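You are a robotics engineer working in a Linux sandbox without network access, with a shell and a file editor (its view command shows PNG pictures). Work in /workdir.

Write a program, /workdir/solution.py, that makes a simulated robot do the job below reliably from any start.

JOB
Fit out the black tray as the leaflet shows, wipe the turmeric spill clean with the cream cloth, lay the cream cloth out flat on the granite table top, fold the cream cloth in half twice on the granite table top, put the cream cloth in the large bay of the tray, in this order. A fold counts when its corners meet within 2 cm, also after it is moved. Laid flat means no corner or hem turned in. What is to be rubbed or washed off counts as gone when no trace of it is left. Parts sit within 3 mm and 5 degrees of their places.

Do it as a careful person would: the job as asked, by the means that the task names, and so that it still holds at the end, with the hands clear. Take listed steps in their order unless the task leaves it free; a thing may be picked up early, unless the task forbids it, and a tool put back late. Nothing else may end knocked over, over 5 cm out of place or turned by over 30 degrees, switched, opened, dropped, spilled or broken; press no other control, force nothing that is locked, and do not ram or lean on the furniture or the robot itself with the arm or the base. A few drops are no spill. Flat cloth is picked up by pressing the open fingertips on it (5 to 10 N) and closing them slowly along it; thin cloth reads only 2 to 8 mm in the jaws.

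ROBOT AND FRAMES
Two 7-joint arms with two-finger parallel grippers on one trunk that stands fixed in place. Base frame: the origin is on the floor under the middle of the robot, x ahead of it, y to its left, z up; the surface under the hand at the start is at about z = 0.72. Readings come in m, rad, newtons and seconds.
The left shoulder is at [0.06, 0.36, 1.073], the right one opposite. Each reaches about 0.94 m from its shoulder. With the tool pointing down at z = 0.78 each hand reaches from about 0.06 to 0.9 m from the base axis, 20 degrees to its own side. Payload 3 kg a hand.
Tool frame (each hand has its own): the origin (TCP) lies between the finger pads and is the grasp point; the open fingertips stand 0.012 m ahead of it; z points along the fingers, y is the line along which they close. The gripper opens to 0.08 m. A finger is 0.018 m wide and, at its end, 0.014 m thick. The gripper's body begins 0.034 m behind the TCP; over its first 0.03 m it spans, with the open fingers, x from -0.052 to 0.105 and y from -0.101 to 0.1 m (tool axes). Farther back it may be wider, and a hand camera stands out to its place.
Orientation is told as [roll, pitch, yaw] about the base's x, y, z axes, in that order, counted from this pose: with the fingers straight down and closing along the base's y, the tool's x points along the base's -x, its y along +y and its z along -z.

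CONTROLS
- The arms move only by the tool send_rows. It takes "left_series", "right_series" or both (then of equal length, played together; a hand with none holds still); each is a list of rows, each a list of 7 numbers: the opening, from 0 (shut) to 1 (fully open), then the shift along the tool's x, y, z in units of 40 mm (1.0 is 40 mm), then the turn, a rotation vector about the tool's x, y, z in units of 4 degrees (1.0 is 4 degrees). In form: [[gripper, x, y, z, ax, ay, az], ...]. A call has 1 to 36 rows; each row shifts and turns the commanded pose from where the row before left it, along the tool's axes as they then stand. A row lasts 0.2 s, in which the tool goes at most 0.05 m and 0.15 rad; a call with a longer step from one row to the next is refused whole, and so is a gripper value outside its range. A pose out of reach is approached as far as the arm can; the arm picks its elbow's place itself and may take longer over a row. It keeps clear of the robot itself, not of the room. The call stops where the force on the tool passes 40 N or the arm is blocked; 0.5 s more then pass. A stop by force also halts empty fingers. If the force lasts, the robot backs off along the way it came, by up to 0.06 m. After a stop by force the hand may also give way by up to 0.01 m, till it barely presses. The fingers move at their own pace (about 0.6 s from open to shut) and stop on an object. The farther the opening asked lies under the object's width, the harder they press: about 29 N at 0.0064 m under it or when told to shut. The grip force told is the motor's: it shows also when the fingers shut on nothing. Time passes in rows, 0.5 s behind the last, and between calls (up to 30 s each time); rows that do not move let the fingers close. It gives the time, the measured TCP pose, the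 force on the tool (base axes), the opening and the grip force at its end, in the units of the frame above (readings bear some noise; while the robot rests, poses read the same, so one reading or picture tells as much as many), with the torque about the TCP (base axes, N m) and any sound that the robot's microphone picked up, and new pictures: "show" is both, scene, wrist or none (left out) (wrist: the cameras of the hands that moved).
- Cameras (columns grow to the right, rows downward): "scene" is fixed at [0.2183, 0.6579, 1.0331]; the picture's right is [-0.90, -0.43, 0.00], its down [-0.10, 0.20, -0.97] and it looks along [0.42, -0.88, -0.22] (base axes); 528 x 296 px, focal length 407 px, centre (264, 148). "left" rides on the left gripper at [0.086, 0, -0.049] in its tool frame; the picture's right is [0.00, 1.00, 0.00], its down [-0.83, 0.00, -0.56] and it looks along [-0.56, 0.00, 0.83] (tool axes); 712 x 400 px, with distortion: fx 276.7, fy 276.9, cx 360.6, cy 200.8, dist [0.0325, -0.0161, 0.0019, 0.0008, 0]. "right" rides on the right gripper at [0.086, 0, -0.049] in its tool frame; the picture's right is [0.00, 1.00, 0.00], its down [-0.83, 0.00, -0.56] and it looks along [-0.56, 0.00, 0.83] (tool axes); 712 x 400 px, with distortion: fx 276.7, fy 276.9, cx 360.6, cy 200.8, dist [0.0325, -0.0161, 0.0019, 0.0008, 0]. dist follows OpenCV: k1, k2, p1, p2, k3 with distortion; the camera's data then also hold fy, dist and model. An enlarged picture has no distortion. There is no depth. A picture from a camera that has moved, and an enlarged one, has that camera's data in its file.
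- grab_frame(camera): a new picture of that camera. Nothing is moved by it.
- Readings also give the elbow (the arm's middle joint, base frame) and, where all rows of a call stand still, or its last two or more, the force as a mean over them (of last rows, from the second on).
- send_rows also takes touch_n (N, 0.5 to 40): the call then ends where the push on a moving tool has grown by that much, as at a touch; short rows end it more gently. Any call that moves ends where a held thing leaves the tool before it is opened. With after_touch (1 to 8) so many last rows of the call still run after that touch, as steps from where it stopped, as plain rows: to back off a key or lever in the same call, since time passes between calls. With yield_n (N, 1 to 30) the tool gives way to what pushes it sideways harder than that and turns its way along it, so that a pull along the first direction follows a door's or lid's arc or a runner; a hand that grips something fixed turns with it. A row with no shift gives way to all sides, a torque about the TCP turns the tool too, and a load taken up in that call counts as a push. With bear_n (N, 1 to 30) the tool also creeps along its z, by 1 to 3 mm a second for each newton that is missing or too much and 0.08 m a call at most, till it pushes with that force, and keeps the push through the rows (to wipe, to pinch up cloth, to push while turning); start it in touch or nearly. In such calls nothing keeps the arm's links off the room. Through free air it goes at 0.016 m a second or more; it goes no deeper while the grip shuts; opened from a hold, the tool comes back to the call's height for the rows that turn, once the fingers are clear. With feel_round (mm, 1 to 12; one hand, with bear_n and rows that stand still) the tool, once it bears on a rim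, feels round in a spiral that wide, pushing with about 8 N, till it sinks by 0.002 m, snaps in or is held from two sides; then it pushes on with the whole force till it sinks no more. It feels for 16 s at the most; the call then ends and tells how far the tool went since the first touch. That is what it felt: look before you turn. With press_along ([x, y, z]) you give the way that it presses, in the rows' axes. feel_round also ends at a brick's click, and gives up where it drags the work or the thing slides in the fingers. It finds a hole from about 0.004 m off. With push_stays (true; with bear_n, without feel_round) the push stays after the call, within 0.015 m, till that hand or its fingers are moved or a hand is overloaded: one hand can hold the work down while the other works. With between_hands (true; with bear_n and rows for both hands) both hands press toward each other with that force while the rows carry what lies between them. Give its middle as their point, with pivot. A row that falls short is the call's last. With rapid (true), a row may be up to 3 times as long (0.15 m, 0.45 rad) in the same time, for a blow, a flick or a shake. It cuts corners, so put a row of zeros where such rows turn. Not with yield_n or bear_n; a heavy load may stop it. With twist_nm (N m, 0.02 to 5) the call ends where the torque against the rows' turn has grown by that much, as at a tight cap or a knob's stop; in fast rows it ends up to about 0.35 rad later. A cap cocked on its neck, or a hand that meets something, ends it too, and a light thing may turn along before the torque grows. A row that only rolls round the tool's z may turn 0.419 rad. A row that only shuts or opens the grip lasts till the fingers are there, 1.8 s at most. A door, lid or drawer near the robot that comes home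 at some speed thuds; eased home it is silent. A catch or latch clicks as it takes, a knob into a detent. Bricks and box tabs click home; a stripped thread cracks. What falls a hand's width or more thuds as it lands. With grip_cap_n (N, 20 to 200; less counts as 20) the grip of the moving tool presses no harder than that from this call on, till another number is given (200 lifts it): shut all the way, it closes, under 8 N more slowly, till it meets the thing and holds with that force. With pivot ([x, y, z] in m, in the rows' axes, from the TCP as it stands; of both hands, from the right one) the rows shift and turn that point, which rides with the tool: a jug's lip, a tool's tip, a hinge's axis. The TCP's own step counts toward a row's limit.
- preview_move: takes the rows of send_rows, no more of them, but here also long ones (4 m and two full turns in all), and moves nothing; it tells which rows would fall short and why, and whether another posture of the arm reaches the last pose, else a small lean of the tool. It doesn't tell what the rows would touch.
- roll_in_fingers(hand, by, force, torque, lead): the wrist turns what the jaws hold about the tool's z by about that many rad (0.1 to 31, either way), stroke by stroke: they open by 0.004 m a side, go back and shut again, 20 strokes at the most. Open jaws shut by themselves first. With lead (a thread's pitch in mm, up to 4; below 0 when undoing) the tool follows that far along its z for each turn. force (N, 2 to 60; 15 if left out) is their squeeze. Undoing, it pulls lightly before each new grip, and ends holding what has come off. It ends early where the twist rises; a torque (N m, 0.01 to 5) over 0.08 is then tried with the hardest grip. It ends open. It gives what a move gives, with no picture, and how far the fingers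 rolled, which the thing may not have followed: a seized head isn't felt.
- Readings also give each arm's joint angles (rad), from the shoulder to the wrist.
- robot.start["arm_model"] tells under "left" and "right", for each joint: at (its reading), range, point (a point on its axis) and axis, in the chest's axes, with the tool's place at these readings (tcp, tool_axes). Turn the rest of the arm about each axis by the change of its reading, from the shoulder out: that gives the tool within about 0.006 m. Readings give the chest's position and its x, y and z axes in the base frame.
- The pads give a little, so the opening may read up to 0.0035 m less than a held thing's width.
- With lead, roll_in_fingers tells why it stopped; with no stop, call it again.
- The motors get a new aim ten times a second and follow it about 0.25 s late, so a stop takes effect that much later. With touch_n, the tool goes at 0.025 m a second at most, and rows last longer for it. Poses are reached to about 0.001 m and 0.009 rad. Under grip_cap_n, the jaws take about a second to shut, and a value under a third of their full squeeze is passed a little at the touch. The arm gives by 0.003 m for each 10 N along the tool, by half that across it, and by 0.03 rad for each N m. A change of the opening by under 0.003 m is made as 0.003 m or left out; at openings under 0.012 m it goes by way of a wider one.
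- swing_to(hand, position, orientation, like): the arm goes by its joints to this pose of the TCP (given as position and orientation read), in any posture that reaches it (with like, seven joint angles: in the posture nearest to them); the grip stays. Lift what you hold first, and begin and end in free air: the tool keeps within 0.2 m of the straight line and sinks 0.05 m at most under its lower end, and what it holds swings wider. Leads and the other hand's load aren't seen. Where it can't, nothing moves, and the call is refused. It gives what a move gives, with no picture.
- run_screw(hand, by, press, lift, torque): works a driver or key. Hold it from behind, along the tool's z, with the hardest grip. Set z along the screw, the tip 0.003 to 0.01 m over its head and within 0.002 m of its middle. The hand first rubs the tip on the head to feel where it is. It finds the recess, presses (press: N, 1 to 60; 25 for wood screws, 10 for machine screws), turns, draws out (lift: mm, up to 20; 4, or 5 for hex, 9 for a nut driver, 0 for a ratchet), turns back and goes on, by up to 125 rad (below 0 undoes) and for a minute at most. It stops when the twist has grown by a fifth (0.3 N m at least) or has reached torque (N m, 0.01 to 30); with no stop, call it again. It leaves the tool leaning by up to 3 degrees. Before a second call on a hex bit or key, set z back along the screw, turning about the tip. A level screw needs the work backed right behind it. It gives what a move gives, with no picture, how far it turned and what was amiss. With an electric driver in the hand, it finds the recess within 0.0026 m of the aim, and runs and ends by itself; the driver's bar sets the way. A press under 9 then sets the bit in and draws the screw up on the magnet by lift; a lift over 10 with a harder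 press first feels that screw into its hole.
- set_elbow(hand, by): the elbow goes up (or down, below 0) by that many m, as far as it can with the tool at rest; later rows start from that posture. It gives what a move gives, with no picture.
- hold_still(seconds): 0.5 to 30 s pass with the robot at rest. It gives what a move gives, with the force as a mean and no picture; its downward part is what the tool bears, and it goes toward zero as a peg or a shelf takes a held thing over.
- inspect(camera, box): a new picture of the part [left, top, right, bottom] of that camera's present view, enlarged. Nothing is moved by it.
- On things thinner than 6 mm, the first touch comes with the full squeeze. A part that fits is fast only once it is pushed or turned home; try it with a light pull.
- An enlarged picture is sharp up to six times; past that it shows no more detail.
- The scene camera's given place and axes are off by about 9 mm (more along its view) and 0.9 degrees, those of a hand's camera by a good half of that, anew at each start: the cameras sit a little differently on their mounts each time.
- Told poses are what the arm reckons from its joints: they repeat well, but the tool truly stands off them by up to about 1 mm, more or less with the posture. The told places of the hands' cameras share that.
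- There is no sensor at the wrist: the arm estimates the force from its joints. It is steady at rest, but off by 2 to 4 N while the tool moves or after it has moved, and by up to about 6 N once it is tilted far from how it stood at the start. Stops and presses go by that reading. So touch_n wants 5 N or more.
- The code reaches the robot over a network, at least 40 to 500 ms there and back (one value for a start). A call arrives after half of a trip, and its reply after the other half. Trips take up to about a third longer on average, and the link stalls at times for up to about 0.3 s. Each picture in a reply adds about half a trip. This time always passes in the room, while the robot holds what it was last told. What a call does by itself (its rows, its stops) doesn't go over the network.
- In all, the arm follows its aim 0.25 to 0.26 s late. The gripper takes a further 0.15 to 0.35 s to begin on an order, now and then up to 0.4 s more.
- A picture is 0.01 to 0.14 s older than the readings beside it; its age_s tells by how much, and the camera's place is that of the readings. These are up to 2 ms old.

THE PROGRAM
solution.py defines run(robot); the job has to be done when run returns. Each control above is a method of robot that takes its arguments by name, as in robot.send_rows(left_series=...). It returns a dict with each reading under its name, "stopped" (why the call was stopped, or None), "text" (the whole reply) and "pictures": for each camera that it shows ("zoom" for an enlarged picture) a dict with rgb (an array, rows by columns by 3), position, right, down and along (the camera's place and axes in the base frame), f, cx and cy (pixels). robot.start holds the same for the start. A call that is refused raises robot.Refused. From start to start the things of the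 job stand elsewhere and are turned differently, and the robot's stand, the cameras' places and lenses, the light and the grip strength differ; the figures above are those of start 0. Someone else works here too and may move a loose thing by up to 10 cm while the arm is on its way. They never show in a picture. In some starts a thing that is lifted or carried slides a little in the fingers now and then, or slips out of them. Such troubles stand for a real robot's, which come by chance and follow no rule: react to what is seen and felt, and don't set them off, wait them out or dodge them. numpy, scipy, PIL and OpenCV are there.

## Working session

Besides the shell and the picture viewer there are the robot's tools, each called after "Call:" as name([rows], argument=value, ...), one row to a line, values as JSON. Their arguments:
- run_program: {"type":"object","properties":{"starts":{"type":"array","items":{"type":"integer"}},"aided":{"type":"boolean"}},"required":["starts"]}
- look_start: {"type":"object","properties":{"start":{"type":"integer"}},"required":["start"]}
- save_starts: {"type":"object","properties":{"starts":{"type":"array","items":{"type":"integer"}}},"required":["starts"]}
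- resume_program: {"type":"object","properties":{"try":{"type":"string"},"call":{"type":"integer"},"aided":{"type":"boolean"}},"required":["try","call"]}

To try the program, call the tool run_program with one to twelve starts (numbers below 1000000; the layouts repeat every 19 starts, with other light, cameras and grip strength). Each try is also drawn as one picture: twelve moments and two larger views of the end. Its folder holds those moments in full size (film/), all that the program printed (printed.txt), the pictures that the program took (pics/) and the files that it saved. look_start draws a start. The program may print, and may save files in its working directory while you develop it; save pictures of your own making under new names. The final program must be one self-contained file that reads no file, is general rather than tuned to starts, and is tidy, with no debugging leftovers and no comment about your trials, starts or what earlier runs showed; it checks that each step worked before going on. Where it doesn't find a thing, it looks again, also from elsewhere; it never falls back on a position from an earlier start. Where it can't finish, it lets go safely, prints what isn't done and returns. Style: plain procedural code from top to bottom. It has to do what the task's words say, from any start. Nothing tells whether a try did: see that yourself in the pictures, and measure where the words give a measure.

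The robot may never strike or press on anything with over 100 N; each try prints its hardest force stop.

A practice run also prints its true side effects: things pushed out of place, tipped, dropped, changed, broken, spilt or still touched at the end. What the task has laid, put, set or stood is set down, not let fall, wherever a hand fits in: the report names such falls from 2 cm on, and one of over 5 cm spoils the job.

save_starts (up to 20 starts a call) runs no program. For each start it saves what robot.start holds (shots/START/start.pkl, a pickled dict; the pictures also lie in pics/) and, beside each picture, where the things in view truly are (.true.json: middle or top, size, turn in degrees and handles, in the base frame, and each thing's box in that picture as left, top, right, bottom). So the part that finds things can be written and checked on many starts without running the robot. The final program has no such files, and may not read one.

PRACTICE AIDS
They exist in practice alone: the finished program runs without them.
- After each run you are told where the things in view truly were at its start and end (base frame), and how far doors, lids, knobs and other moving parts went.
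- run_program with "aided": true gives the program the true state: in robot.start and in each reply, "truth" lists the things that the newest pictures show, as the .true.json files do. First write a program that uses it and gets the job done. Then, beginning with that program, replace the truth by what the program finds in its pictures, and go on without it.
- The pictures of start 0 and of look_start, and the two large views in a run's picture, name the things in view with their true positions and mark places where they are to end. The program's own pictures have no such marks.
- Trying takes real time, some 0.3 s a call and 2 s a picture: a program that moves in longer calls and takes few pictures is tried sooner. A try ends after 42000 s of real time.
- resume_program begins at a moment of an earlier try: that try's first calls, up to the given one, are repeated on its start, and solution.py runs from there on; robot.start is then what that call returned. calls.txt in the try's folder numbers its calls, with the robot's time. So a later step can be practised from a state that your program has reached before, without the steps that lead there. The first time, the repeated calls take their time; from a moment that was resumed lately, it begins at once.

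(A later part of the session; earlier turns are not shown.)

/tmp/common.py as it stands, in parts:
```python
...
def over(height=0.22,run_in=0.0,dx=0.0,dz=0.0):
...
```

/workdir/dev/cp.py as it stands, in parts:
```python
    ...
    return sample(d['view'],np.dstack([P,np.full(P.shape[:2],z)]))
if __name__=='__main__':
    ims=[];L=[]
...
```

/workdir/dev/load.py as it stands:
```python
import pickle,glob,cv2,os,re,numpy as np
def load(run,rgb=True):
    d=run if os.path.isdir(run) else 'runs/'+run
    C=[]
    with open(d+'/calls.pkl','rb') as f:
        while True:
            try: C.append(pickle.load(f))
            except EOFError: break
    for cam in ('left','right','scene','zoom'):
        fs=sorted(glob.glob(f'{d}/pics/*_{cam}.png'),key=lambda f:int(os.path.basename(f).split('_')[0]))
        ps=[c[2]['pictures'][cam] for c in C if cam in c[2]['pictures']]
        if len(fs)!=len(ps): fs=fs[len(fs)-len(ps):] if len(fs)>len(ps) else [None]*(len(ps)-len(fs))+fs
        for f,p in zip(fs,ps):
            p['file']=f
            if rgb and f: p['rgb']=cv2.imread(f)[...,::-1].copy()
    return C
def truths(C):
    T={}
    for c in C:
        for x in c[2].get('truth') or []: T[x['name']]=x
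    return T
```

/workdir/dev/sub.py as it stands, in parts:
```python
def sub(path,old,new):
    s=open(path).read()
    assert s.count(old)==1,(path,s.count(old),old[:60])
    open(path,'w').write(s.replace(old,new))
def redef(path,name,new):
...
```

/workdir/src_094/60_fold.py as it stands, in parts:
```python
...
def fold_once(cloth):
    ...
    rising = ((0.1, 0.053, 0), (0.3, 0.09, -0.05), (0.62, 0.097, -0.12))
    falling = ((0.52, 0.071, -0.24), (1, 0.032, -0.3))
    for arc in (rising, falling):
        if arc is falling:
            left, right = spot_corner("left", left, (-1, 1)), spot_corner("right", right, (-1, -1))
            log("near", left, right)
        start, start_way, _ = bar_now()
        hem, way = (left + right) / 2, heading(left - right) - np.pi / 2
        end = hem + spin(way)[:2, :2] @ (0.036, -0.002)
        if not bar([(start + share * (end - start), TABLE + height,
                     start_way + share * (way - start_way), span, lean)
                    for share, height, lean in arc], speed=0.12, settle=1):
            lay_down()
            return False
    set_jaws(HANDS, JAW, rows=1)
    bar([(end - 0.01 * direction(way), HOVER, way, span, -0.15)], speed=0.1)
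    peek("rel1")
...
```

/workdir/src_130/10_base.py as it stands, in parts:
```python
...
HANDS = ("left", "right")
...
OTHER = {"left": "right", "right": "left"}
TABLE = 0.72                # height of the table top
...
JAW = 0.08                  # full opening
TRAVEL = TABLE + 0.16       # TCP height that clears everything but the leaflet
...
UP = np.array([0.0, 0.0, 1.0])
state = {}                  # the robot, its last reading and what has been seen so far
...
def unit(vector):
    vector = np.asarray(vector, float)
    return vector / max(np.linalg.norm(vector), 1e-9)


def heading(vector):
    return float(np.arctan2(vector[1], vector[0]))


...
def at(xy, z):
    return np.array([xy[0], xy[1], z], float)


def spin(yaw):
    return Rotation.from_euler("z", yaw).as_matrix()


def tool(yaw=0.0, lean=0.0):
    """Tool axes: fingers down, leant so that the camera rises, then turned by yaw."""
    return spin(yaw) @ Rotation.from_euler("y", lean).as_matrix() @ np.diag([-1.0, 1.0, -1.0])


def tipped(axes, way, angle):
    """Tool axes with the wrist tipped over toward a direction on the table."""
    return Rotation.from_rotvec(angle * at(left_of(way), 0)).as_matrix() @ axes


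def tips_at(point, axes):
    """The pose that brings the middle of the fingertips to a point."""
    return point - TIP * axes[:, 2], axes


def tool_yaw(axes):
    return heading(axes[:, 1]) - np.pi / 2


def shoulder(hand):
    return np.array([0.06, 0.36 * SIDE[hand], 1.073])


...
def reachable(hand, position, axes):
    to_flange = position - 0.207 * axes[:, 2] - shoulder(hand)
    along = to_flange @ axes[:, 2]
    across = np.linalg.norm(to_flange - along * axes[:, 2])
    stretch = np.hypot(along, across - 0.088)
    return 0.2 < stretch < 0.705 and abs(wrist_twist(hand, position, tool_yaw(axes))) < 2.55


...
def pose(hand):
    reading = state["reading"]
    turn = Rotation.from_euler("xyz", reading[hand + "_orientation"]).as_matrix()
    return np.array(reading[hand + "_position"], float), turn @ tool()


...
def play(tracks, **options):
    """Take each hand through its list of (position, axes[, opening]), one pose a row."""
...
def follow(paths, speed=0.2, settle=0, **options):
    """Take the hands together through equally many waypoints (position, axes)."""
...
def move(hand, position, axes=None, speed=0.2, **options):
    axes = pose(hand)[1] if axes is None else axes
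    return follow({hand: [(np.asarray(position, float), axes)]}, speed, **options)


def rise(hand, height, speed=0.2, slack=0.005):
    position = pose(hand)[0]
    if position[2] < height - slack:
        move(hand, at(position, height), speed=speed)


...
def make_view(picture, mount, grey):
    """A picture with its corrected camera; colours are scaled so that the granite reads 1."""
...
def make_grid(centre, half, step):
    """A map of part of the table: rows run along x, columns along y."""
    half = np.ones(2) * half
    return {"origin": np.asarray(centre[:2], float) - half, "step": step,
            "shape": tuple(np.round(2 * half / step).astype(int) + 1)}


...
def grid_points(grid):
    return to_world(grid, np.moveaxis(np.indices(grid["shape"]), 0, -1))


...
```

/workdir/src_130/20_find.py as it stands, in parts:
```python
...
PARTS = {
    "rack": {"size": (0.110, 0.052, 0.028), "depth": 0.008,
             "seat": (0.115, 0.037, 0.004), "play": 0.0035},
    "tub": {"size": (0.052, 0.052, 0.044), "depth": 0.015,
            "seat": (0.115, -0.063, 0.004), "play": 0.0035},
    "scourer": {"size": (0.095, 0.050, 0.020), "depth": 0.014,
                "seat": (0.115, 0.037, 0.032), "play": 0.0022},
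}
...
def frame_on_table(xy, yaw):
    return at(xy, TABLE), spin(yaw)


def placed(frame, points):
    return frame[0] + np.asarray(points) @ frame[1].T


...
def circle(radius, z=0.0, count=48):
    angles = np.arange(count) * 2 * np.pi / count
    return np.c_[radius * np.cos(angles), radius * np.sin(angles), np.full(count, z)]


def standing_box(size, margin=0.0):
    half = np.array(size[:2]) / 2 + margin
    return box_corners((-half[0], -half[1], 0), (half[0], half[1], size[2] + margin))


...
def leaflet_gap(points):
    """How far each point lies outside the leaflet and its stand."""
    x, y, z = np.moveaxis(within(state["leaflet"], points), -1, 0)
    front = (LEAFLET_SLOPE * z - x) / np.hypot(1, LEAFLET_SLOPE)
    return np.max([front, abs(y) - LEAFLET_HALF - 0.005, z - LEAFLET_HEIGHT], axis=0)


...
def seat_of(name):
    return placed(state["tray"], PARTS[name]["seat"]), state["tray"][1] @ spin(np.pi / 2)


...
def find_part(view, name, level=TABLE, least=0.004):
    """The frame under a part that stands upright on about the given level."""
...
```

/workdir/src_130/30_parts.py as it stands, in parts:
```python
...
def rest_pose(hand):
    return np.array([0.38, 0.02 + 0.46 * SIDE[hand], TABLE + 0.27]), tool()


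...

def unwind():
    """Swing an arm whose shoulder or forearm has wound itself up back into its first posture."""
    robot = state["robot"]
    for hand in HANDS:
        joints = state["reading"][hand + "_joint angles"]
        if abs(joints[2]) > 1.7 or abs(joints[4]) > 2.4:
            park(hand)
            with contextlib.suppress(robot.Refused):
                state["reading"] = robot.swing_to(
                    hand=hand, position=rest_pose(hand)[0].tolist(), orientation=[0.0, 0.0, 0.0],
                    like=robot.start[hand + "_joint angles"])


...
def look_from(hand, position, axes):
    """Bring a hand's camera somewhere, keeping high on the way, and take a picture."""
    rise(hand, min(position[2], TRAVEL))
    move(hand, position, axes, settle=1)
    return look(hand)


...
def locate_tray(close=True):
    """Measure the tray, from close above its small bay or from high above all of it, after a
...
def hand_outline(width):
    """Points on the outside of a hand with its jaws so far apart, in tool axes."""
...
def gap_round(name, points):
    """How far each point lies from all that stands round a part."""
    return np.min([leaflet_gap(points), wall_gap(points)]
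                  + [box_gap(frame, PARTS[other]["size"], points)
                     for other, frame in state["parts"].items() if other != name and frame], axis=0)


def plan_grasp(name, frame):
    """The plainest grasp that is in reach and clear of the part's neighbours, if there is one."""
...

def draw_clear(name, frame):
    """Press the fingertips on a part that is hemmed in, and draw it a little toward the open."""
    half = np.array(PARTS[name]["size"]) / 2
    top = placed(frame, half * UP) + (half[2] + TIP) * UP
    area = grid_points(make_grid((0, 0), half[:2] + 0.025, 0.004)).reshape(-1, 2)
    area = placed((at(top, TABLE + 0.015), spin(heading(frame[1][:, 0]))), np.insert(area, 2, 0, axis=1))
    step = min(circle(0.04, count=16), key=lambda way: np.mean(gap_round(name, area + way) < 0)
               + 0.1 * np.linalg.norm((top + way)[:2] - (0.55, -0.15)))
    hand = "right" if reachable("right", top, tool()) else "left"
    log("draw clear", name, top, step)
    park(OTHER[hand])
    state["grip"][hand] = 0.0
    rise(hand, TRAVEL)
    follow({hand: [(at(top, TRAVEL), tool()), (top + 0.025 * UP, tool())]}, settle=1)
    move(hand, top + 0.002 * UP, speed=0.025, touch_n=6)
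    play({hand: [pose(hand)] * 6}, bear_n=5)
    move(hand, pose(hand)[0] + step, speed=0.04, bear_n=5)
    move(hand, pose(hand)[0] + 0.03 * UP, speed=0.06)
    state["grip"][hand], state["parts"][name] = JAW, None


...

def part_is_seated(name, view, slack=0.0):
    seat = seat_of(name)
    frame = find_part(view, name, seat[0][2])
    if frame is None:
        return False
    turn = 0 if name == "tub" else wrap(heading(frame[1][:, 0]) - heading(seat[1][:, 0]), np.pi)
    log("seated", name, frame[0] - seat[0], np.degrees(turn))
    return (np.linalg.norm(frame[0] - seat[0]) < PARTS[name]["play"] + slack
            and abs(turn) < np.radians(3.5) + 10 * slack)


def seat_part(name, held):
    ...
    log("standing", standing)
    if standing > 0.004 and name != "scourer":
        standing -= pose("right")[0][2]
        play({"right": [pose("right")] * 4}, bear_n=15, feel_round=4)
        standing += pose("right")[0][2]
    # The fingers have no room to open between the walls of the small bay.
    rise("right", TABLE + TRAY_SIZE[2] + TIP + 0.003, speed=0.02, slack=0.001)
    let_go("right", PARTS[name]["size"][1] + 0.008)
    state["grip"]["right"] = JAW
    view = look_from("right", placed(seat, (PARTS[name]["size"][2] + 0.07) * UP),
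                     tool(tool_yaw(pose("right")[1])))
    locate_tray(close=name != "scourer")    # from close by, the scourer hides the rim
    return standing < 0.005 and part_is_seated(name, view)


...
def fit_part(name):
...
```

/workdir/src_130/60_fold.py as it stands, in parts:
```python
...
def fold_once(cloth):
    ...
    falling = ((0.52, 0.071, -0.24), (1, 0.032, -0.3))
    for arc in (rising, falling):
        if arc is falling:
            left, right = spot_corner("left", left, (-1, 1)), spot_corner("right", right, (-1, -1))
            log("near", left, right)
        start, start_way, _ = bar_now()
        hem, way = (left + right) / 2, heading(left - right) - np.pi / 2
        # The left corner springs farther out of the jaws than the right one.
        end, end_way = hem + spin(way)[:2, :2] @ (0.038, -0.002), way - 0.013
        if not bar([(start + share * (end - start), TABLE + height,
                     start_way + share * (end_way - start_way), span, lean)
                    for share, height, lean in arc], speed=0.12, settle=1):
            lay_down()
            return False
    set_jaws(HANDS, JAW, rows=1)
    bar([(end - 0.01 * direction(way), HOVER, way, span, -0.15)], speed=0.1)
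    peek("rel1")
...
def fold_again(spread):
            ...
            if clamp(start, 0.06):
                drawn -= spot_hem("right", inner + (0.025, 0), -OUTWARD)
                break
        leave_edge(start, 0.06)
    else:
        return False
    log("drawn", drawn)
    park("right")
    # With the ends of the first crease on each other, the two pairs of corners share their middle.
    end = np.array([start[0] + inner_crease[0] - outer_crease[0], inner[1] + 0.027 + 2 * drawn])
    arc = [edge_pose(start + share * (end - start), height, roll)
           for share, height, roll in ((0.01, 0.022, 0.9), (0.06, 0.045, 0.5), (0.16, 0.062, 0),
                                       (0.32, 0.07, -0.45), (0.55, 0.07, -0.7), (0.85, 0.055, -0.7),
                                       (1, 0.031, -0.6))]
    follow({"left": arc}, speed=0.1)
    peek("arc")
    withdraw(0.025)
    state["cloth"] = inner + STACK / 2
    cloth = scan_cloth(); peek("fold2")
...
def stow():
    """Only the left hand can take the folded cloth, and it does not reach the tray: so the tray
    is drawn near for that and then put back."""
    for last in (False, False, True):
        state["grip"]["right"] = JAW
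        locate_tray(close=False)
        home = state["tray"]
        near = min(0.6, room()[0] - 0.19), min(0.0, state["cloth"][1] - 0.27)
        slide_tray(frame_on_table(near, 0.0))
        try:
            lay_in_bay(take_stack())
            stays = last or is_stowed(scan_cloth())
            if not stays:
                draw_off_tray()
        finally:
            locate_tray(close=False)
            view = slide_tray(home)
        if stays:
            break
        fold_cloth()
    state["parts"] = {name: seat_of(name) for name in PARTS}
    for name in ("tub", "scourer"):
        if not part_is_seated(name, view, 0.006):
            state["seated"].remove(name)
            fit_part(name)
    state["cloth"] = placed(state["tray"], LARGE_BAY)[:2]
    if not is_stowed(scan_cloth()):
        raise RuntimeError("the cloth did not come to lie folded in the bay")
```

```bash
cd /workdir; cat > dev/replay.py <<'E'
# replay.py RUN STATEPKL : scourer, rack and tub in each picture of an unlogged run
import sys,glob,json,pickle,cv2,numpy as np
for f in sorted(glob.glob('src/*.py')): exec(open(f).read())
def log(*a): pass
state.update(pickle.load(open(sys.argv[2],'rb')))
for f in sorted(glob.glob(sys.argv[1]+'/pics/*_right.png')):
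    p=json.load(open(f[:-3]+'json')); p['rgb']=cv2.imread(f)[...,::-1].copy()
    v=make_view(p,state['mount']['right'],state['grey']['right']); v['clear']=np.ones(v['rgb'].shape[:2],bool)
    o=[]
    for n in ('scourer','tub'):
        fr=find_part(v,n,TABLE+PARTS[n]['seat'][2],0.0015)
        o.append(fr and np.round(fr[0][:2]*1000,1))
    if o[0] is not None and o[1] is not None: print(f[-13:-10],np.round(v['position'],2),o[0],o[1],o[0]-o[1])
E
python3 dev/replay.py runs/131_start505 runs/132_start505/state_begun.pkl; awk '/^grasp scourer/{p=1} /STAGE fitted/{exit} p' runs/132_start505/log.txt | grep -v 'part \|grab' | cut -c1-170; grep 'seated\|tray off' runs/132_start505/log.txt
```

```text
115 [ 0.58 -0.33  1.04] [ 763.  -298.2] [ 760.2 -398.4] [  2.8 100.2]
244 [ 0.58 -0.33  1.04] [ 762.3 -298.5] [ 759.9 -398.6] [  2.4 100.1]
256 [0.53 0.   1.04] [717.3  35.6] [713.  -64.4] [  4.3 100. ]
293 [0.53 0.   1.04] [717.1  35.9] [712.6 -64.5] [  4.5 100.4]
305 [ 0.58 -0.33  1.04] [ 763.1 -299.6] [ 758.1 -399.9] [  5.  100.3]
grasp scourer right True [0.6484 0.0376 0.738 ] [0.068 0.   ] [-0. -0. -1.] -4.23
  #72 129.9 send_  R [0.7807, -0.3297, 0.8798] [0.0, -0.004, 0.002] F[3.3, 1.6, 1.7] w0.0801 
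  #73 133.5 send_  R [0.6492, 0.0376, 0.8795] [0.003, 0.003, 2.049] F[1.4, -0.3, 2.9] w0.0801 
  #74 134.9 send_  R [0.6483, 0.0388, 0.7979] [0.003, 0.002, 2.056] F[0.7, 1.3, 3.5] w0.0801 
  #76 136.6 send_  R [0.6475, 0.0366, 0.7664] [0.0, -0.003, 2.077] F[0.3, 0.5, 0.8] w0.0681 
  #77 138.4 send_ {'touch_n': 10} R [0.648, 0.0371, 0.7375] [0.0, -0.003, 2.077] F[0.1, 0.6, 4.8] w0.0681 
  #78 140.4 send_ {'grip_cap_n': 25} R [0.6479, 0.0371, 0.7375] [0.0, -0.003, 2.077] F[0.0, 0.6, 4.8] w0.0495 
  #79 141.5 hold_ {'seconds': 0.5} 
  #80 142.9 send_  R [0.6477, 0.0374, 0.7816] [0.0, -0.003, 2.077] F[0.4, 0.5, 2.3] w0.0495 
  #81 147.1 send_  R [0.7614, -0.2971, 0.7824] [-0.002, 0.0, 1.576] F[0.1, -0.2, 4.0] w0.0495 
hold scourer [-0.      0.      0.0175] [0.0001 0.0006 0.0178] [ 0.0102  0.0116 -0.0059] 0.00020848767627214797 0.0
in place [36. 26.]
  #83 148.5 send_  R [0.761, -0.2972, 0.7756] [-0.012, -0.01, 1.581] F[1.4, 0.2, 3.3] w0.0495 
  #84 149.7 send_  R [0.7611, -0.2972, 0.7756] [-0.012, -0.01, 1.581] F[1.4, 0.3, 3.4] w0.0495 
  #85 151.2 send_ {'touch_n': 7} R [0.7614, -0.2973, 0.77] [-0.007, -0.012, 1.58] F[-0.8, 1.6, 6.8] w0.0495 
standing 0.0001744774253187309
  #86 152.8 send_  R [0.7616, -0.2976, 0.7679] [-0.007, -0.014, 1.579] F[1.2, 1.1, 2.6] w0.0585 
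  #87 154.0 send_  R [0.7614, -0.2982, 0.7978] [-0.007, -0.014, 1.579] F[1.7, -0.1, 1.9] w0.0585 
  #88 155.0 send_  R [0.7617, -0.2982, 0.8418] [-0.007, -0.014, 1.579] F[0.4, 2.0, 2.7] w0.0801 
  #89 156.0 send_  R [0.7612, -0.2968, 0.8424] [-0.003, -0.002, 1.579] F[0.5, 1.2, 2.3] w0.0801 
  #91 157.1 send_  R [0.7611, -0.2967, 0.8805] [-0.003, -0.002, 1.579] F[1.9, 1.8, 4.0] w0.0801 
  #92 160.8 send_  R [0.6465, -0.3353, 0.9597] [-0.004, 0.304, 0.007] F[1.6, 0.5, 2.8] w0.0801 
rim [ 0.6453 -0.3346  0.72  ] 0.07 [75. 73.] 196
seated scourer [ 0.0004  0.0005 -0.    ] 0.6652012279723662
seated rack [-0.0003  0.0005  0.    ] 0.1639831675700057
seated tub [-0.0016 -0.0005  0.    ] 0.0
seated scourer [ 0.0004  0.0005 -0.    ] 0.6652012279723662
tray off [-0.0011  0.      0.    ]
tray off [ 0.0005 -0.0005  0.    ]
seated tub [-0.0013 -0.0005  0.    ] 0.0
seated scourer [0.0012 0.0004 0.    ] 0.7990647999335243
```

```bash
cd /workdir; cat > dev/scr.py <<'E'
# scr.py RUN... : scourer against rack and tray (true, tray frame) at fitted / fold2 / overhang / end
import sys,glob; sys.path.insert(0,'dev')
from load import *
A=[]
for g in sys.argv[1:]:
  for d in sorted(glob.glob('runs/'+g+'*')):
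    C=load(d,rgb=False); st={l.split()[1]:int(l.split()[2]) for l in open(d+'/log.txt') if l.startswith('STAGE')}
    if 'stowed' not in st: continue
    S=[]
    for i,c in enumerate(C):
        T={x['name']:x for x in c[2].get('truth') or []}
        if i>=st['fitted']-4 and all(k in T for k in('green scourer','yellow rack','black tray')):
            t=T['black tray']; y=np.radians(t['yaw']+90); R=np.array([[np.cos(y),-np.sin(y)],[np.sin(y),np.cos(y)]])
            f=lambda n:(np.array(T[n]['centre'][:2])-t['centre'][:2])@R*1000
            S.append((i,np.r_[f('yellow rack')-(115,37),f('green scourer')-f('yellow rack')]))
    a=[s for i,s in S if i<=st['fold2']+4][-1]; b=[s for i,s in S if i<=st['overhang']][-1]; e=S[-1][1]
    sv=[l.split('[')[1].split()[:2] for l in open(d+'/log.txt') if l.startswith('seated scourer')]
    A.append(np.r_[a,b,e]); print(d[-3:],a.round(),b.round(),e.round(),(np.array(sv,float)*1000).round(1).tolist())
print(np.mean(A,0).round(1))
E
python3 dev/scr.py 129 130 132
```

```text
471 [ 1. -1.  1.  1.] [-0. -1.  2.  1.] [ 1. -2.  1.  1.] [[0.6, 0.7], [2.4, -0.1]]
475 [ 1. -1.  1.  1.] [1. 0. 1. 0.] [0. 0. 1. 0.] [[0.4, -0.1], [1.8, -2.4]]
482 [-0.  0.  0. -1.] [ 1. -1.  0.  0.] [-0. -1.  1.  0.] [[0.5, -0.2], [1.5, -0.4]]
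491 [-0. -0.  1.  1.] [1. 0. 1. 1.] [ 1. -0.  0.  1.] [[0.2, 1.0], [1.2, -0.1]]
492 [ 1. -1.  1.  0.] [1. 0. 1. 1.] [1. 0. 2. 1.] [[1.3, 0.5], [3.0, -0.7]]
493 [0. 0. 2. 0.] [-0.  0.  1.  1.] [ 0. -1.  2.  1.] [[0.8, 0.0], [1.9, -0.1]]
497 [ 0. -1.  1.  1.] [-0. -1.  1.  1.] [ 1. -1.  1.  1.] [[-0.2, -0.0], [1.5, -0.6]]
498 [-0. -1.  1.  1.] [1. 0. 1. 1.] [ 1. -1.  1.  1.] [[0.6, 0.5], [2.1, -1.3]]
470 [-0.  1.  2.  1.] [ 1. -1.  1.  1.] [-0.  1.  1.  0.] [[1.0, 0.8], [3.3, -0.8]]
471 [ 1. -1.  0.  0.] [-0. -1.  1.  1.] [-0.  0.  1.  1.] [[-0.5, -0.1], [1.1, -0.5]]
475 [1. 1. 1. 0.] [1. 0. 1. 1.] [1. 1. 1. 1.] [[1.1, 0.6], [3.1, -0.5]]
477 [ 1. -1.  0.  1.] [1. 0. 0. 1.] [ 1. -1.  0.  1.] [[0.1, 0.7], [1.9, 0.6]]
482 [2. 1. 0. 0.] [1. 1. 1. 0.] [1. 0. 0. 0.] [[1.0, 0.6], [1.4, 1.5]]
491 [ 1. -0.  1.  1.] [ 1. -1.  2.  1.] [ 1. -1.  2.  2.] [[1.3, 1.2], [3.9, 0.8]]
492 [-0. -1.  2.  0.] [1. 0. 1. 1.] [ 1. -1.  1.  1.] [[1.3, -0.2], [3.6, -1.3]]
493 [0. 0. 1. 0.] [ 1. -1.  1.  0.] [ 1. -1.  1.  0.] [[1.1, 0.5], [3.2, -0.1]]
494 [ 1. -1.  1.  0.] [ 1. -1.  1.  1.] [ 1. -1.  1.  1.] [[0.1, -0.1], [1.9, -1.8]]
495 [ 1. -0.  1.  1.] [ 1. -1.  2.  2.] [ 1. -0.  1.  1.] [[1.2, 0.4], [3.6, -0.4]]
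497 [0. 0. 2. 1.] [ 1. -1.  1.  1.] [ 1. -1.  1.  1.] [[1.1, 0.5], [2.8, 0.7]]
498 [-0. -0. -1.  1.] [ 1.  0. -1.  1.] [ 1. -1. -1.  1.] [[-0.6, 1.3], [0.4, -2.0]]
505 [ 1. -1.  1.  0.] [-0.  0.  1.  0.] [ 1. -1.  1.  1.] [[0.4, 0.5], [1.2, 0.4]]
509 [1. 0. 1. 0.] [-0.  0.  1.  0.] [1. 0. 1. 0.] [[1.1, -0.4], [2.4, -1.0]]
510 [ 1. -1.  2. -1.] [1. 0. 2. 0.] [ 1. -2.  2.  0.] [[0.8, -0.8], [1.0, -0.7]]
[ 0.6 -0.3  1.   0.4  0.7 -0.4  1.   0.7  0.8 -0.6  1.   0.7]
```

```bash
cd /workdir; for s in 471 498 494 470; do echo == $s; awk '/^flat/{f=$0} /STAGE flat/{p=1; print f} /STAGE fold2/{exit} p' runs/130_start$s/log.txt | grep -v '^  #\|^unmoved\|STAGE\|^strip' | cut -c1-150; done; grep -h '^spread\|^size\|^bay' runs/130_start471/log.txt
```

```text
== 471
flat [ -6.  -5. -10.  -3.] [-2.  5. -0. -2.] [[0.445, 0.271], [0.436, -0.077], [0.71, -0.08], [0.721, 0.264]]
TRUTH flat [[0.437, -0.076, 0.726], [0.71, -0.081, 0.724], [0.724, 0.264, 0.721], [0.445, 0.271, 0.722]] 0.99 0.73
hem left [ 0.0025 -0.0001]
hem right [-0.002   0.0001]
WIDTH 0.0028 0.0034
WIDTH 0.0028 0.0034
near [0.4658 0.2707] [ 0.4488 -0.0802]
TRUTH rel1 [[0.444, -0.085, 0.722], [0.452, -0.092, 0.733], [0.463, 0.259, 0.734], [0.466, 0.264, 0.722]] 0.52 0.739
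beyond left 2
beyond right -15
TRUTH s [[0.446, -0.087, 0.722], [0.452, -0.095, 0.729], [0.438, 0.253, 0.73], [0.444, 0.259, 0.722]] 0.52 0.739
TRUTH fold1 [[0.446, -0.087, 0.722], [0.452, -0.095, 0.729], [0.438, 0.253, 0.73], [0.444, 0.259, 0.722]] 0.52 0.739
size [ 5. -7. -8. 14.]
spread 1 [ 2 13] 6.6 0.35 0.36
spread 2 [-3 20] 10.1 0.25 0.26
WIDTH 0.0031
drawn 0.003500000000000003
TRUTH arc [[0.453, 0.31, 0.721], [0.459, 0.302, 0.728], [0.45, 0.307, 0.745], [0.453, 0.319, 0.773]] 0.26 0.774
TRUTH fold2 [[0.453, 0.31, 0.721], [0.458, 0.301, 0.721], [0.443, 0.306, 0.721], [0.443, 0.309, 0.723]] 0.28 0.745
size [  4. -13.  -5.   8.]
spread 2 [11  8] 6.8 0.38 0.38
== 498
flat [-9. -7. -5. -1.] [0. 5. 2. 2.] [[0.44, 0.271], [0.444, -0.074], [0.715, -0.081], [0.718, 0.268]]
TRUTH flat [[0.444, -0.074, 0.721], [0.717, -0.082, 0.722], [0.719, 0.27, 0.721], [0.44, 0.273, 0.722]] 0.98 0.728
hem left [ 0.0015 -0.    ]
hem right [ 0.0015 -0.    ]
WIDTH 0.0026 0.0026
WIDTH 0.0026 0.0026
near [0.4631 0.2742] [ 0.4651 -0.0799]
TRUTH rel1 [[0.464, -0.078, 0.721], [0.469, -0.073, 0.734], [0.479, 0.278, 0.734], [0.462, 0.275, 0.722]] 0.52 0.738
beyond left 0
beyond right -11
TRUTH s [[0.464, -0.078, 0.721], [0.466, -0.073, 0.73], [0.473, 0.278, 0.722], [0.462, 0.275, 0.722]] 0.52 0.736
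TRUTH fold1 [[0.464, -0.078, 0.721], [0.466, -0.073, 0.73], [0.473, 0.278, 0.722], [0.462, 0.275, 0.722]] 0.52 0.736
size [ 2. -9. -3.  3.]
spread 1 [20  7] 10.6 0.33 0.34
spread 2 [12  5] 6.5 0.41 0.42
WIDTH 0.0033
drawn 0.0024999999999999988
TRUTH arc [[0.455, 0.25, 0.721], [0.456, 0.256, 0.73], [0.463, 0.262, 0.759], [0.455, 0.264, 0.759]] 0.27 0.767
TRUTH fold2 [[0.455, 0.25, 0.721], [0.455, 0.256, 0.726], [0.464, 0.25, 0.725], [0.453, 0.257, 0.727]] 0.27 0.749
size [ 0. -8. -9.  3.]
spread 2 [14  8] 8.1 0.37 0.38
== 494
flat [-11.  -7.  -9.  -5.] [-2.  5.  1.  2.] [[0.417, 0.275], [0.412, -0.069], [0.684, -0.076], [0.691, 0.269]]
TRUTH flat [[0.412, -0.071, 0.721], [0.689, -0.079, 0.722], [0.692, 0.269, 0.725], [0.417, 0.275, 0.722]] 0.99 0.729
hem left [ 0.002 -0.   ]
hem right [ 0.004  -0.0001]
WIDTH 0.0023 0.0025
WIDTH 0.0023 0.0025
near [0.4358 0.2782] [ 0.4328 -0.0777]
TRUTH rel1 [[0.432, -0.078, 0.721], [0.44, -0.077, 0.737], [0.445, 0.278, 0.723], [0.436, 0.278, 0.721]] 0.52 0.737
beyond left 1
beyond right -9
TRUTH s [[0.417, -0.074, 0.721], [0.419, -0.074, 0.73], [0.436, 0.274, 0.723], [0.431, 0.276, 0.721]] 0.51 0.737
TRUTH fold1 [[0.417, -0.074, 0.721], [0.419, -0.074, 0.73], [0.436, 0.274, 0.723], [0.431, 0.276, 0.721]] 0.51 0.737
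size [ -1. -11.  -2.   5.]
spread 1 [9 9] 6.4 0.38 0.38
spread 2 [ 2 10] 5.1 0.21 0.21
WIDTH 0.0029
drawn 0.0015000000000000013
TRUTH arc [[0.46, 0.201, 0.721], [0.461, 0.202, 0.728], [0.468, 0.209, 0.757], [0.467, 0.209, 0.758]] 0.24 0.768
TRUTH fold2 [[0.46, 0.201, 0.721], [0.461, 0.202, 0.724], [0.47, 0.198, 0.725], [0.463, 0.201, 0.726]] 0.27 0.746
size [ 3. -7. -6.  7.]
spread 2 [11 14] 8.9 0.37 0.37
== 470
flat [-5. -4. -5. -2.] [1. 2. 3. 2.] [[0.42, 0.296], [0.414, -0.053], [0.689, -0.061], [0.697, 0.288]]
TRUTH flat [[0.413, -0.053, 0.721], [0.689, -0.062, 0.722], [0.697, 0.289, 0.721], [0.419, 0.297, 0.722]] 1.0 0.728
hem left [ 0.002 -0.   ]
hem right [ 0.002 -0.   ]
WIDTH 0.0031 0.0031
WIDTH 0.0031 0.0027
near [0.4381 0.2984] [ 0.4314 -0.0566]
TRUTH rel1 [[0.43, -0.055, 0.721], [0.437, -0.056, 0.732], [0.45, 0.297, 0.737], [0.438, 0.299, 0.722]] 0.51 0.738
beyond left 1
beyond right -9
TRUTH s [[0.429, -0.055, 0.721], [0.434, -0.055, 0.728], [0.44, 0.295, 0.731], [0.434, 0.297, 0.722]] 0.52 0.736
TRUTH fold1 [[0.429, -0.055, 0.721], [0.434, -0.055, 0.728], [0.44, 0.295, 0.731], [0.434, 0.297, 0.722]] 0.52 0.736
size [-3. -8. -0.  6.]
spread 1 [12  0] 6.0 0.4 0.4
spread 2 [ 8 11] 6.8 0.36 0.37
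WIDTH 0.0031
drawn 0.0010000000000000009
TRUTH arc [[0.368, 0.398, 0.721], [0.373, 0.398, 0.728], [0.381, 0.398, 0.742], [0.378, 0.398, 0.744]] 0.26 0.772
TRUTH fold2 [[0.368, 0.398, 0.721], [0.372, 0.399, 0.723], [0.375, 0.397, 0.723], [0.369, 0.398, 0.724]] 0.26 0.741
size [ 4. -8.  4.  8.]
spread 2 [ 5 10] 5.6 0.37 0.39
size [ 5. -7. -8. 14.]
spread 1 [ 2 13] 6.6 0.35 0.36
spread 2 [-3 20] 10.1 0.25 0.26
size [  4. -13.  -5.   8.]
spread 2 [11  8] 6.8 0.38 0.38
bay -0.012799999999999964
size [  1. -10.   3.  16.]
spread 1 [32 13] 17.3 0.35 0.37
bay -0.016003126926497538
size [  0. -15.  -0.  16.]
spread 1 [29 11] 15.5 0.37 0.37
```

```bash
cd /workdir; cat > dev/f2.py <<'E'
# f2.py RUN... : second fold and stow, top pair against bottom pair
import re,glob,sys,itertools,numpy as np
def cs(l): return np.array(eval(l[l.index('[['):l.index(']]')+2]))*1000
def nums(l): return np.array([float(x) for x in re.findall(r'-?\d+\.?\d*',l[l.index('['):l.index(']')])])
R=[]
for g in sys.argv[1:]:
  for d in sorted(glob.glob('runs/'+g+'*')):
    q=None; r={}
    for l in open(d+'/log.txt'):
        if l.startswith('TRUTH flat'):
            F=cs(l); m=F.mean(0); q=[int(np.argmax((F[:,:2]-m[:2])@w)) for w in ((1,1),(-1,1),(-1,-1),(1,-1))]; r={}
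        if q is None: continue
        if l.startswith('TRUTH fold1'): r['f1']=cs(l)[q]
        if l.startswith('size') and 'size' not in r: r['size']=nums(l)
        if l.startswith('spread 1') and 's1' not in r: r['s1']=nums(l)/2
        if l.startswith('spread 2') and 's2' not in r: r['s2']=nums(l)[::-1]/2
        if l.startswith('drawn'): r['dr']=float(l.split()[1])*1000
        if l.startswith('TRUTH fold2') and 'f2' not in r: r['f2']=cs(l)[q]
        if l.startswith('TRUTH stowed'): r['st']=cs(l)[q]
    if 'f2' in r and 's2' in r: r['n']=d[5:].replace('start',''); r['q']=q; R.append(r)
if __name__=='__main__':
  for r in R:
    a=r['f2']; e=(a[0]+a[1]-a[2]-a[3])/2; s=r.get('st'); z=(s[0]+s[1]-s[2]-s[3])/2 if s is not None else np.zeros(3)
    print(r['n'],r['q'][0],'e %5.1f %5.1f'%tuple(e[:2]),'dw %3d'%(r['size'][2]-r['size'][0]),'ds %5.1f'%((r['s1'][0]-r['s2'][0])/2),'dr %.1f'%r['dr'],'dsy %5.1f'%((r['s1'][1]-r['s2'][1])/2),'stow d %5.1f %5.1f'%(z[1]-e[0],z[0]-e[1]) if s is not None else '')
E
python3 dev/f2.py 093 094 099 129 130 132
```

```text
094_480 0 e   1.0  -1.5 dw  -4 ds  -1.5 dr 2.0 dsy   1.2 
094_481 0 e   5.5  -6.0 dw  -4 ds   0.2 dr 1.0 dsy  -1.2 
094_482 0 e  -3.5  -5.5 dw   1 ds   0.0 dr 2.0 dsy  -3.5 
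094_483 0 e   5.5  -9.0 dw  -3 ds  -2.5 dr 2.0 dsy   3.0 
094_484 0 e  -5.5  -8.0 dw   2 ds  -2.0 dr 1.5 dsy  -3.2 
094_485 0 e  -5.0  -2.5 dw   8 ds  -1.5 dr 5.0 dsy  -1.2 
094_486 0 e   1.0   3.0 dw  -1 ds   1.5 dr 3.0 dsy  -1.0 
094_487 0 e  -2.5   1.5 dw   2 ds   0.8 dr 1.5 dsy  -1.5 
094_488 0 e   2.5  -1.5 dw  -3 ds  -3.2 dr 4.0 dsy   0.8 
094_489 0 e   0.5   0.5 dw   1 ds  -4.0 dr 4.5 dsy  -3.8 
094_490 1 e  10.0  18.5 dw  -4 ds  -1.0 dr 0.0 dsy  -0.2 
094_491 0 e  13.5  -2.5 dw  -8 ds  -2.8 dr 3.5 dsy   4.0 
099_492 1 e   6.0   1.0 dw  -4 ds   5.2 dr 0.5 dsy   2.0 
099_494 0 e -44.0 -16.0 dw -13 ds  -2.8 dr 3.5 dsy  -5.8 
099_496 0 e  -7.5  10.5 dw  -4 ds  -3.5 dr 6.5 dsy   1.8 stow d  -8.5   6.0
099_497 1 e   1.0   2.0 dw  -4 ds   3.5 dr 1.0 dsy   1.0 
099_498 1 e  17.5   5.5 dw  -2 ds   3.8 dr 3.5 dsy  -4.2 
099_501 0 e   0.5   0.5 dw  -3 ds  -0.2 dr 2.0 dsy  -0.5 
099_502 0 e   4.0  -0.5 dw  -7 ds  -3.0 dr 3.0 dsy  -1.8 
099_503 1 e   1.0   5.0 dw   0 ds   5.2 dr 1.5 dsy   4.0 stow d  -4.0   1.0
129_471 2 e   2.0   0.0 dw  -1 ds  -3.8 dr 0.5 dsy  -4.0 stow d  -5.5   4.0
129_475 0 e   2.5  -4.0 dw  -3 ds  -2.0 dr 2.0 dsy  -0.5 stow d -11.5   5.0
129_477 0 e  -2.0   4.0 dw  -3 ds  -2.2 dr 4.0 dsy   1.0 
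129_482 0 e   0.5  -1.0 dw  -2 ds  -1.2 dr 3.0 dsy   0.0 stow d  -4.0   2.0
129_491 0 e  -1.5   5.5 dw  -8 ds  -2.5 dr 3.5 dsy   1.0 stow d  -5.5   2.5
129_492 0 e  -3.5   1.5 dw  -6 ds  -4.2 dr 2.0 dsy  -0.5 stow d  -9.5   4.0
129_493 0 e  -5.5   6.0 dw  -3 ds  -3.2 dr 2.5 dsy   0.2 stow d  -5.0   3.0
129_497 0 e  -2.0   5.0 dw  -4 ds  -1.0 dr 3.0 dsy  -0.2 stow d  -7.0   2.0
129_498 2 e  -2.5  -0.5 dw  -4 ds  -3.5 dr 2.0 dsy   0.0 stow d  -6.5   5.0
130_470 2 e   2.0  -1.0 dw   3 ds   0.2 dr 1.0 dsy  -2.0 stow d  -6.0   6.5
130_471 2 e -12.5   2.0 dw -13 ds  -4.5 dr 3.5 dsy   4.0 stow d  -6.5   4.0
130_475 2 e   8.5  -6.0 dw  -1 ds  -3.0 dr 8.0 dsy   1.5 stow d  -8.0   6.0
130_477 2 e   0.0   0.5 dw  -1 ds  -0.5 dr 4.5 dsy   0.2 stow d  -7.5   6.5
130_482 2 e   2.0  -0.5 dw   1 ds  -0.2 dr 2.5 dsy   0.5 stow d  -4.5   6.0
130_491 2 e   2.0  -1.5 dw  -3 ds  -2.5 dr 3.5 dsy   0.0 stow d  -8.0   6.0
130_492 2 e   1.0  -4.0 dw  -1 ds  -1.5 dr 3.5 dsy   1.2 stow d  -3.5   5.5
130_493 2 e   3.5  -0.5 dw  -2 ds  -1.0 dr 2.0 dsy   1.0 stow d  -4.0   4.0
130_494 2 e   6.0  -2.0 dw  -1 ds  -0.2 dr 1.5 dsy   1.8 stow d  -7.0   6.0
130_495 2 e  -0.5  -1.0 dw  -7 ds  -4.0 dr 3.0 dsy  -0.2 stow d  -7.0   5.5
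130_497 2 e  -1.5  -1.5 dw  -1 ds  -1.8 dr 3.0 dsy   1.0 stow d  -5.5   5.5
130_498 2 e   3.5   0.5 dw  -5 ds   3.8 dr 2.5 dsy  -1.2 stow d  -5.5   8.5
132_505 2 e   0.0  -1.5 dw  -2 ds  -1.5 dr 2.0 dsy   0.5 stow d  -5.0   7.0
132_509 2 e   0.5  -2.5 dw  -3 ds  -2.8 dr 3.5 dsy   0.8 stow d  -4.5   4.5
132_510 2 e   0.5   1.0 dw  -3 ds  -4.0 dr 4.0 dsy   0.5 stow d  -6.0   7.0
```

```bash
cd /workdir; cat > /tmp/o.py <<'E'
import sys; sys.argv=['x','129','130','132']; __name__='m'
exec(open('dev/f2.py').read())
R=[r for r in R if r['q'][0]==2 and 'st' in r]
def gap(c): return max(np.linalg.norm(a-b) for a,b in itertools.combinations(c,2))
def ev(sx,sy,l,rr):
    o=[]
    for r in R:
        d=np.zeros((4,3)); d[0,0]=l; d[3,0]=rr; d[:2,0]+=sx-(l-rr)*0; d[:2,1]+=sy
        o.append((gap(r['f1'][:2]+[[l,0,0],[0,0,0]]),gap(r['f1'][2:]+[[0,0,0],[rr,0,0]]),gap(r['f2']+d),gap(r['st']+d[:,[1,0,2]])))
    return np.array(o)
res=sorted((np.mean(ev(*p)[:,2:].max(1)**3)**(1/3),p) for p in itertools.product(range(-2,7),range(-7,2),range(-6,2,2),range(-6,2,2)))
for s,p in res[:5]+[(0,(0,0,0,0)),(0,(3,-3,0,0)),(0,(2,-3,-2,-2))]: o=ev(*p); print(round(s,1),p,o.mean(0).round(1),o.max(0).round(1))
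E
python3 /tmp/o.py
```

```text
12.1 (4, -3, -4, -2) [ 9.9 10.   9.6  9.5] [14.1 12.  15.7 20.6]
12.2 (3, -3, -4, -4) [9.9 9.8 9.6 9.8] [14.1 12.  15.6 19.7]
12.2 (3, -3, -4, -2) [ 9.9 10.   9.1  9.7] [14.1 12.  15.1 21.6]
12.2 (5, -3, -6, -2) [10.3 10.   9.6  9.8] [15.6 12.  15.6 21.6]
12.2 (3, -4, -4, -2) [ 9.9 10.   9.8  9.5] [14.1 12.  15.9 21.4]
0 (0, 0, 0, 0) [10.4 10.6  8.2 12.5] [11.9 12.4 17.1 26.6]
0 (3, -3, 0, 0) [10.4 10.6 10.9  9.9] [11.9 12.4 17.8 22.6]
0 (2, -3, -2, -2) [10.  10.   9.4  9.9] [12.8 12.  15.7 21.7]
```

```bash
cd /workdir; cat > dev/pg.py <<'E'
# pg.py : share of places near the leaflet where no grasp is found
import sys,glob,pickle,numpy as np
for f in sorted(glob.glob('src/*.py')): exec(open(f).read())
def log(*a): pass
state.update(pickle.load(open('runs/132_start509/state_begun.pkl','rb'))); state['parts']={}
rng=np.random.default_rng(0)
for name in PARTS:
    for front in (0.80,0.856,0.905):
        state['leaflet']=frame_on_table((front,0.0),0.0); n=k=0; bad=[]
        while n<60:
            fr=frame_on_table((rng.uniform(front-0.14,front),rng.uniform(-0.22,0.25)),rng.uniform(0,np.pi) if name!='tub' else 0)
            if leaflet_gap(placed(fr,standing_box(PARTS[name]['size']))*[1,1,0]+[0,0,TABLE]).min()<0.008: continue
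            n+=1
            if plan_grasp(name,fr) is None: k+=1; bad.append((fr[0][:2].round(2).tolist(),round(np.degrees(heading(fr[1][:,0]))),*([plan_press(name,fr) is not None] if 'plan_press' in globals() else [])))
        print(name,front,k,'/',n,bad[:4],sum(1 for b in bad if b[-1] is False))
state['leaflet']=pickle.load(open('runs/132_start509/state_begun.pkl','rb'))['leaflet']
print(plan_grasp('rack',frame_on_table((0.806,-0.107),np.radians(86))))
E
time python3 dev/pg.py
```

```text
rack 0.8 6 / 60 [([0.74, 0.12], 98), ([0.78, -0.2], 131), ([0.74, -0.06], 70), ([0.77, 0.21], 48)] 0
rack 0.856 3 / 60 [([0.79, -0.04], 112), ([0.79, 0.07], 110), ([0.84, 0.22], 47)] 0
rack 0.905 11 / 60 [([0.85, 0.15], 60), ([0.87, -0.03], 90), ([0.83, -0.07], 132), ([0.9, 0.21], 52)] 0
tub 0.8 0 / 60 [] 0
tub 0.856 0 / 60 [] 0
tub 0.905 2 / 60 [([0.86, -0.0], 0), ([0.86, -0.05], 0)] 0
scourer 0.8 11 / 60 [([0.73, 0.04], 80), ([0.74, -0.17], 99), ([0.75, 0.16], 105), ([0.76, 0.03], 84)] 0
scourer 0.856 4 / 60 [([0.79, -0.21], 77), ([0.8, -0.09], 60), ([0.8, 0.04], 98), ([0.8, -0.02], 50)] 0
scourer 0.905 20 / 60 [([0.85, 0.2], 66), ([0.82, -0.09], 96), ([0.81, -0.14], 103), ([0.79, 0.04], 82)] 0
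None
real	0m9.688s
user	0m9.517s
sys	0m0.107s
```

```bash
cd /workdir; python3 - <<'E'
import sys; sys.path.insert(0,'dev')
from sub import *
p='src/30_parts.py'
redef(p,'park','''
def swing_home(hand):
    """Swing an arm by its joints to its place of rest, in the posture that it began in."""
    robot = state["robot"]
    with contextlib.suppress(robot.Refused):
        state["reading"] = robot.swing_to(
            hand=hand, position=rest_pose(hand)[0].tolist(), orientation=[0.0, 0.0, 0.0],
            like=robot.start[hand + "_joint angles"])


def is_away(hand):
    return np.linalg.norm(pose(hand)[0] - rest_pose(hand)[0]) > 0.02


def park(*hands):
    away = list(filter(is_away, hands))
    for hand in away:
        rise(hand, TRAVEL)
    if away and not follow({hand: [rest_pose(hand)] for hand in away}):
        for hand in filter(is_away, away):
            swing_home(hand)
''')
redef(p,'unwind','''
def unwind():
    """Put right an arm whose shoulder or forearm has wound itself up."""
    for hand in HANDS:
        joints = state["reading"][hand + "_joint angles"]
        if abs(joints[2]) > 1.7 or abs(joints[4]) > 2.4:
            park(hand)
            swing_home(hand)
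''')
redef(p,'draw_clear','''
def plan_press(name, top):
    """A hand, and its most upright pose, for pressing the shut fingertips on top of a part."""
    best, most = None, -np.inf
    for lean, hand, quarters in itertools.product((0, 0.2, 0.4, 0.6), HANDS[::-1], range(4)):
        axes = tipped(tool(quarters * np.pi / 2), unit((shoulder(hand) - top)[:2]), lean)
        goal = tips_at(top, axes)
        gap = gap_round(name, placed(goal, hand_outline(0))).min()
        merit = reachable(hand, *goal) + min(gap, 0.008)
        if merit > most:
            best, most = (hand, *goal), merit
    return best


def draw_clear(name, frame):
    """Press the fingertips on a part that is hemmed in, and draw it a little toward the open."""
    half = np.array(PARTS[name]["size"]) / 2
    top = placed(frame, half * UP) + half[2] * UP
    area = grid_points(make_grid((0, 0), half[:2] + 0.025, 0.004)).reshape(-1, 2)
    area = placed((at(top, TABLE + 0.015), spin(heading(frame[1][:, 0]))), np.insert(area, 2, 0, axis=1))
    step = min(circle(0.04, count=16), key=lambda way: np.mean(gap_round(name, area + way) < 0)
               + 0.1 * np.linalg.norm((top + way)[:2] - (0.55, -0.15)))
    hand, position, axes = plan_press(name, top)
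    log("draw clear", name, top, step, hand, axes[:, 2])
    park(OTHER[hand])
    state["grip"][hand] = 0.0
    rise(hand, TRAVEL)
    if follow({hand: [(at(position, TRAVEL), axes), (position + 0.025 * UP, axes)]}, settle=1):
        move(hand, position + 0.002 * UP, speed=0.025, touch_n=6)
        play({hand: [pose(hand)] * 6}, bear_n=5)
        move(hand, pose(hand)[0] + step, speed=0.04, bear_n=5)
        move(hand, pose(hand)[0] + 0.03 * UP, speed=0.06)
    state["grip"][hand], state["parts"][name] = JAW, None
''')
sub(p,'''    state["grip"]["right"] = JAW
    view = look_from("right", placed(seat, (PARTS[name]["size"][2] + 0.07) * UP),
                     tool(tool_yaw(pose("right")[1])))
    locate_tray(close=name != "scourer")    # from close by, the scourer hides the rim
    return standing < 0.005 and part_is_seated(name, view)
''','''    view = look_at_seat(name, tool_yaw(pose("right")[1]))
    locate_tray(close=name != "scourer")    # from close by, the scourer hides the rim
    return standing < 0.005 and part_is_seated(name, view)
''')
sub(p,'''def part_is_seated(''','''def look_at_seat(name, yaw):
    state["grip"]["right"] = JAW
    return look_from("right", placed(seat_of(name), (PARTS[name]["size"][2] + 0.07) * UP), tool(yaw))


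def part_is_seated(''')
sub('src/20_find.py','"seat": (0.115, 0.037, 0.032)','"seat": (0.1143, 0.0367, 0.032)')
p='src/60_fold.py'
sub(p,'''    for name in ("tub", "scourer"):
        if not part_is_seated(name, view, 0.006):
            state["seated"].remove(name)
            fit_part(name)
''','''    close = look_at_seat("scourer", heading(seat_of("scourer")[1][:, 0]))
    for name, picture, slack in (("tub", view, 0.006), ("scourer", close, 0.0004)):
        if not part_is_seated(name, picture, slack):
            state["seated"].remove(name)
            fit_part(name)
''')
sub(p,'(0.038, -0.002)','(0.036, -0.002)')
sub(p,'''    # With the ends of the first crease on each other, the two pairs of corners share their middle.
    end = np.array([start[0] + inner_crease[0] - outer_crease[0], inner[1] + 0.027 + 2 * drawn])''',
'''    # With the ends of the first crease on each other, the two pairs of corners share their middle.
    # The upper half is laid a little beyond that, as it slips back when the stack is turned over.
    end = np.array([start[0] + inner_crease[0] - outer_crease[0] + 0.003, inner[1] + 0.024 + 2 * drawn])''')
E
sed -i 's/plan_press(name,fr) is not None/(lambda o:bool(reachable(*o) and gap_round(name,placed(o[1:],hand_outline(0))).min()>0.004))(plan_press(name,fr[0]+PARTS[name]["size"][2]*UP))/' dev/pg.py; python3 dev/pg.py | sed 's/\[(.*)\]//'
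cat > /tmp/c.py <<'E'
state['grip']['right']=JAW
state['parts']['rack']=None
state['fallen']['rack']=pose('right')[0]
fit_part('rack')
E
python3 dev/res2.py '132_509:begun' /tmp/c.py
```

```text
rack 0.8 6 / 60  0
rack 0.856 3 / 60  0
rack 0.905 11 / 60  0
tub 0.8 0 / 60 [] 0
tub 0.856 0 / 60 [] 0
tub 0.905 2 / 60  0
scourer 0.8 11 / 60  0
scourer 0.856 4 / 60  0
scourer 0.905 20 / 60  0
None
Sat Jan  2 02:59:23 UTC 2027
132_start509 call 5 t 15.2
```

Call:
resume_program(try="131_start509", call=14, aided=true)

```text
start 509: the program ran to its end; ended at 105 s after 37 calls; force stops 0; side effects: none; picture: runs/134_start509/film.png
truly, at the start (base frame, m): yellow rack middle [0.791, -0.035, 0.734], turned 85.0 degrees; white soap tub middle [0.738, 0.125, 0.742], turned -113.0 degrees; green scourer middle [0.633, -0.111, 0.73], turned 153.0 degrees; cream cloth middle [0.634, 0.313, 0.725], its own corners [[0.633, 0.348, 0.725], [0.47, 0.189, 0.724], [0.558, 0.323, 0.722], [0.803, 0.436, 0.721]], 57% lying open; turmeric spill middle [0.59, -0.05, 0.72], turned -90.0 degrees; granite table top top [0.65, -0.05, 0.72], turned -90.0 degrees; large bay of the tray top [0.602, -0.385, 0.724], turned -90.0 degrees; black tray middle [0.645, -0.385, 0.733], turned -90.0 degrees
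truly, at the end (base frame, m): yellow rack middle [0.758, -0.347, 0.738], turned 90.0 degrees; white soap tub middle [0.738, 0.125, 0.742], turned -113.0 degrees; green scourer middle [0.633, -0.111, 0.73], turned 153.0 degrees; cream cloth middle [0.634, 0.313, 0.725], its own corners [[0.633, 0.348, 0.725], [0.47, 0.189, 0.724], [0.558, 0.323, 0.722], [0.803, 0.436, 0.721]], 57% lying open; turmeric spill middle [0.59, -0.05, 0.72], turned -90.0 degrees; granite table top top [0.65, -0.05, 0.72], turned -90.0 degrees; black tray middle [0.643, -0.385, 0.733], turned -90.0 degrees; leaflet middle [0.949, 0.029, 0.853], turned -87.0 degrees
```

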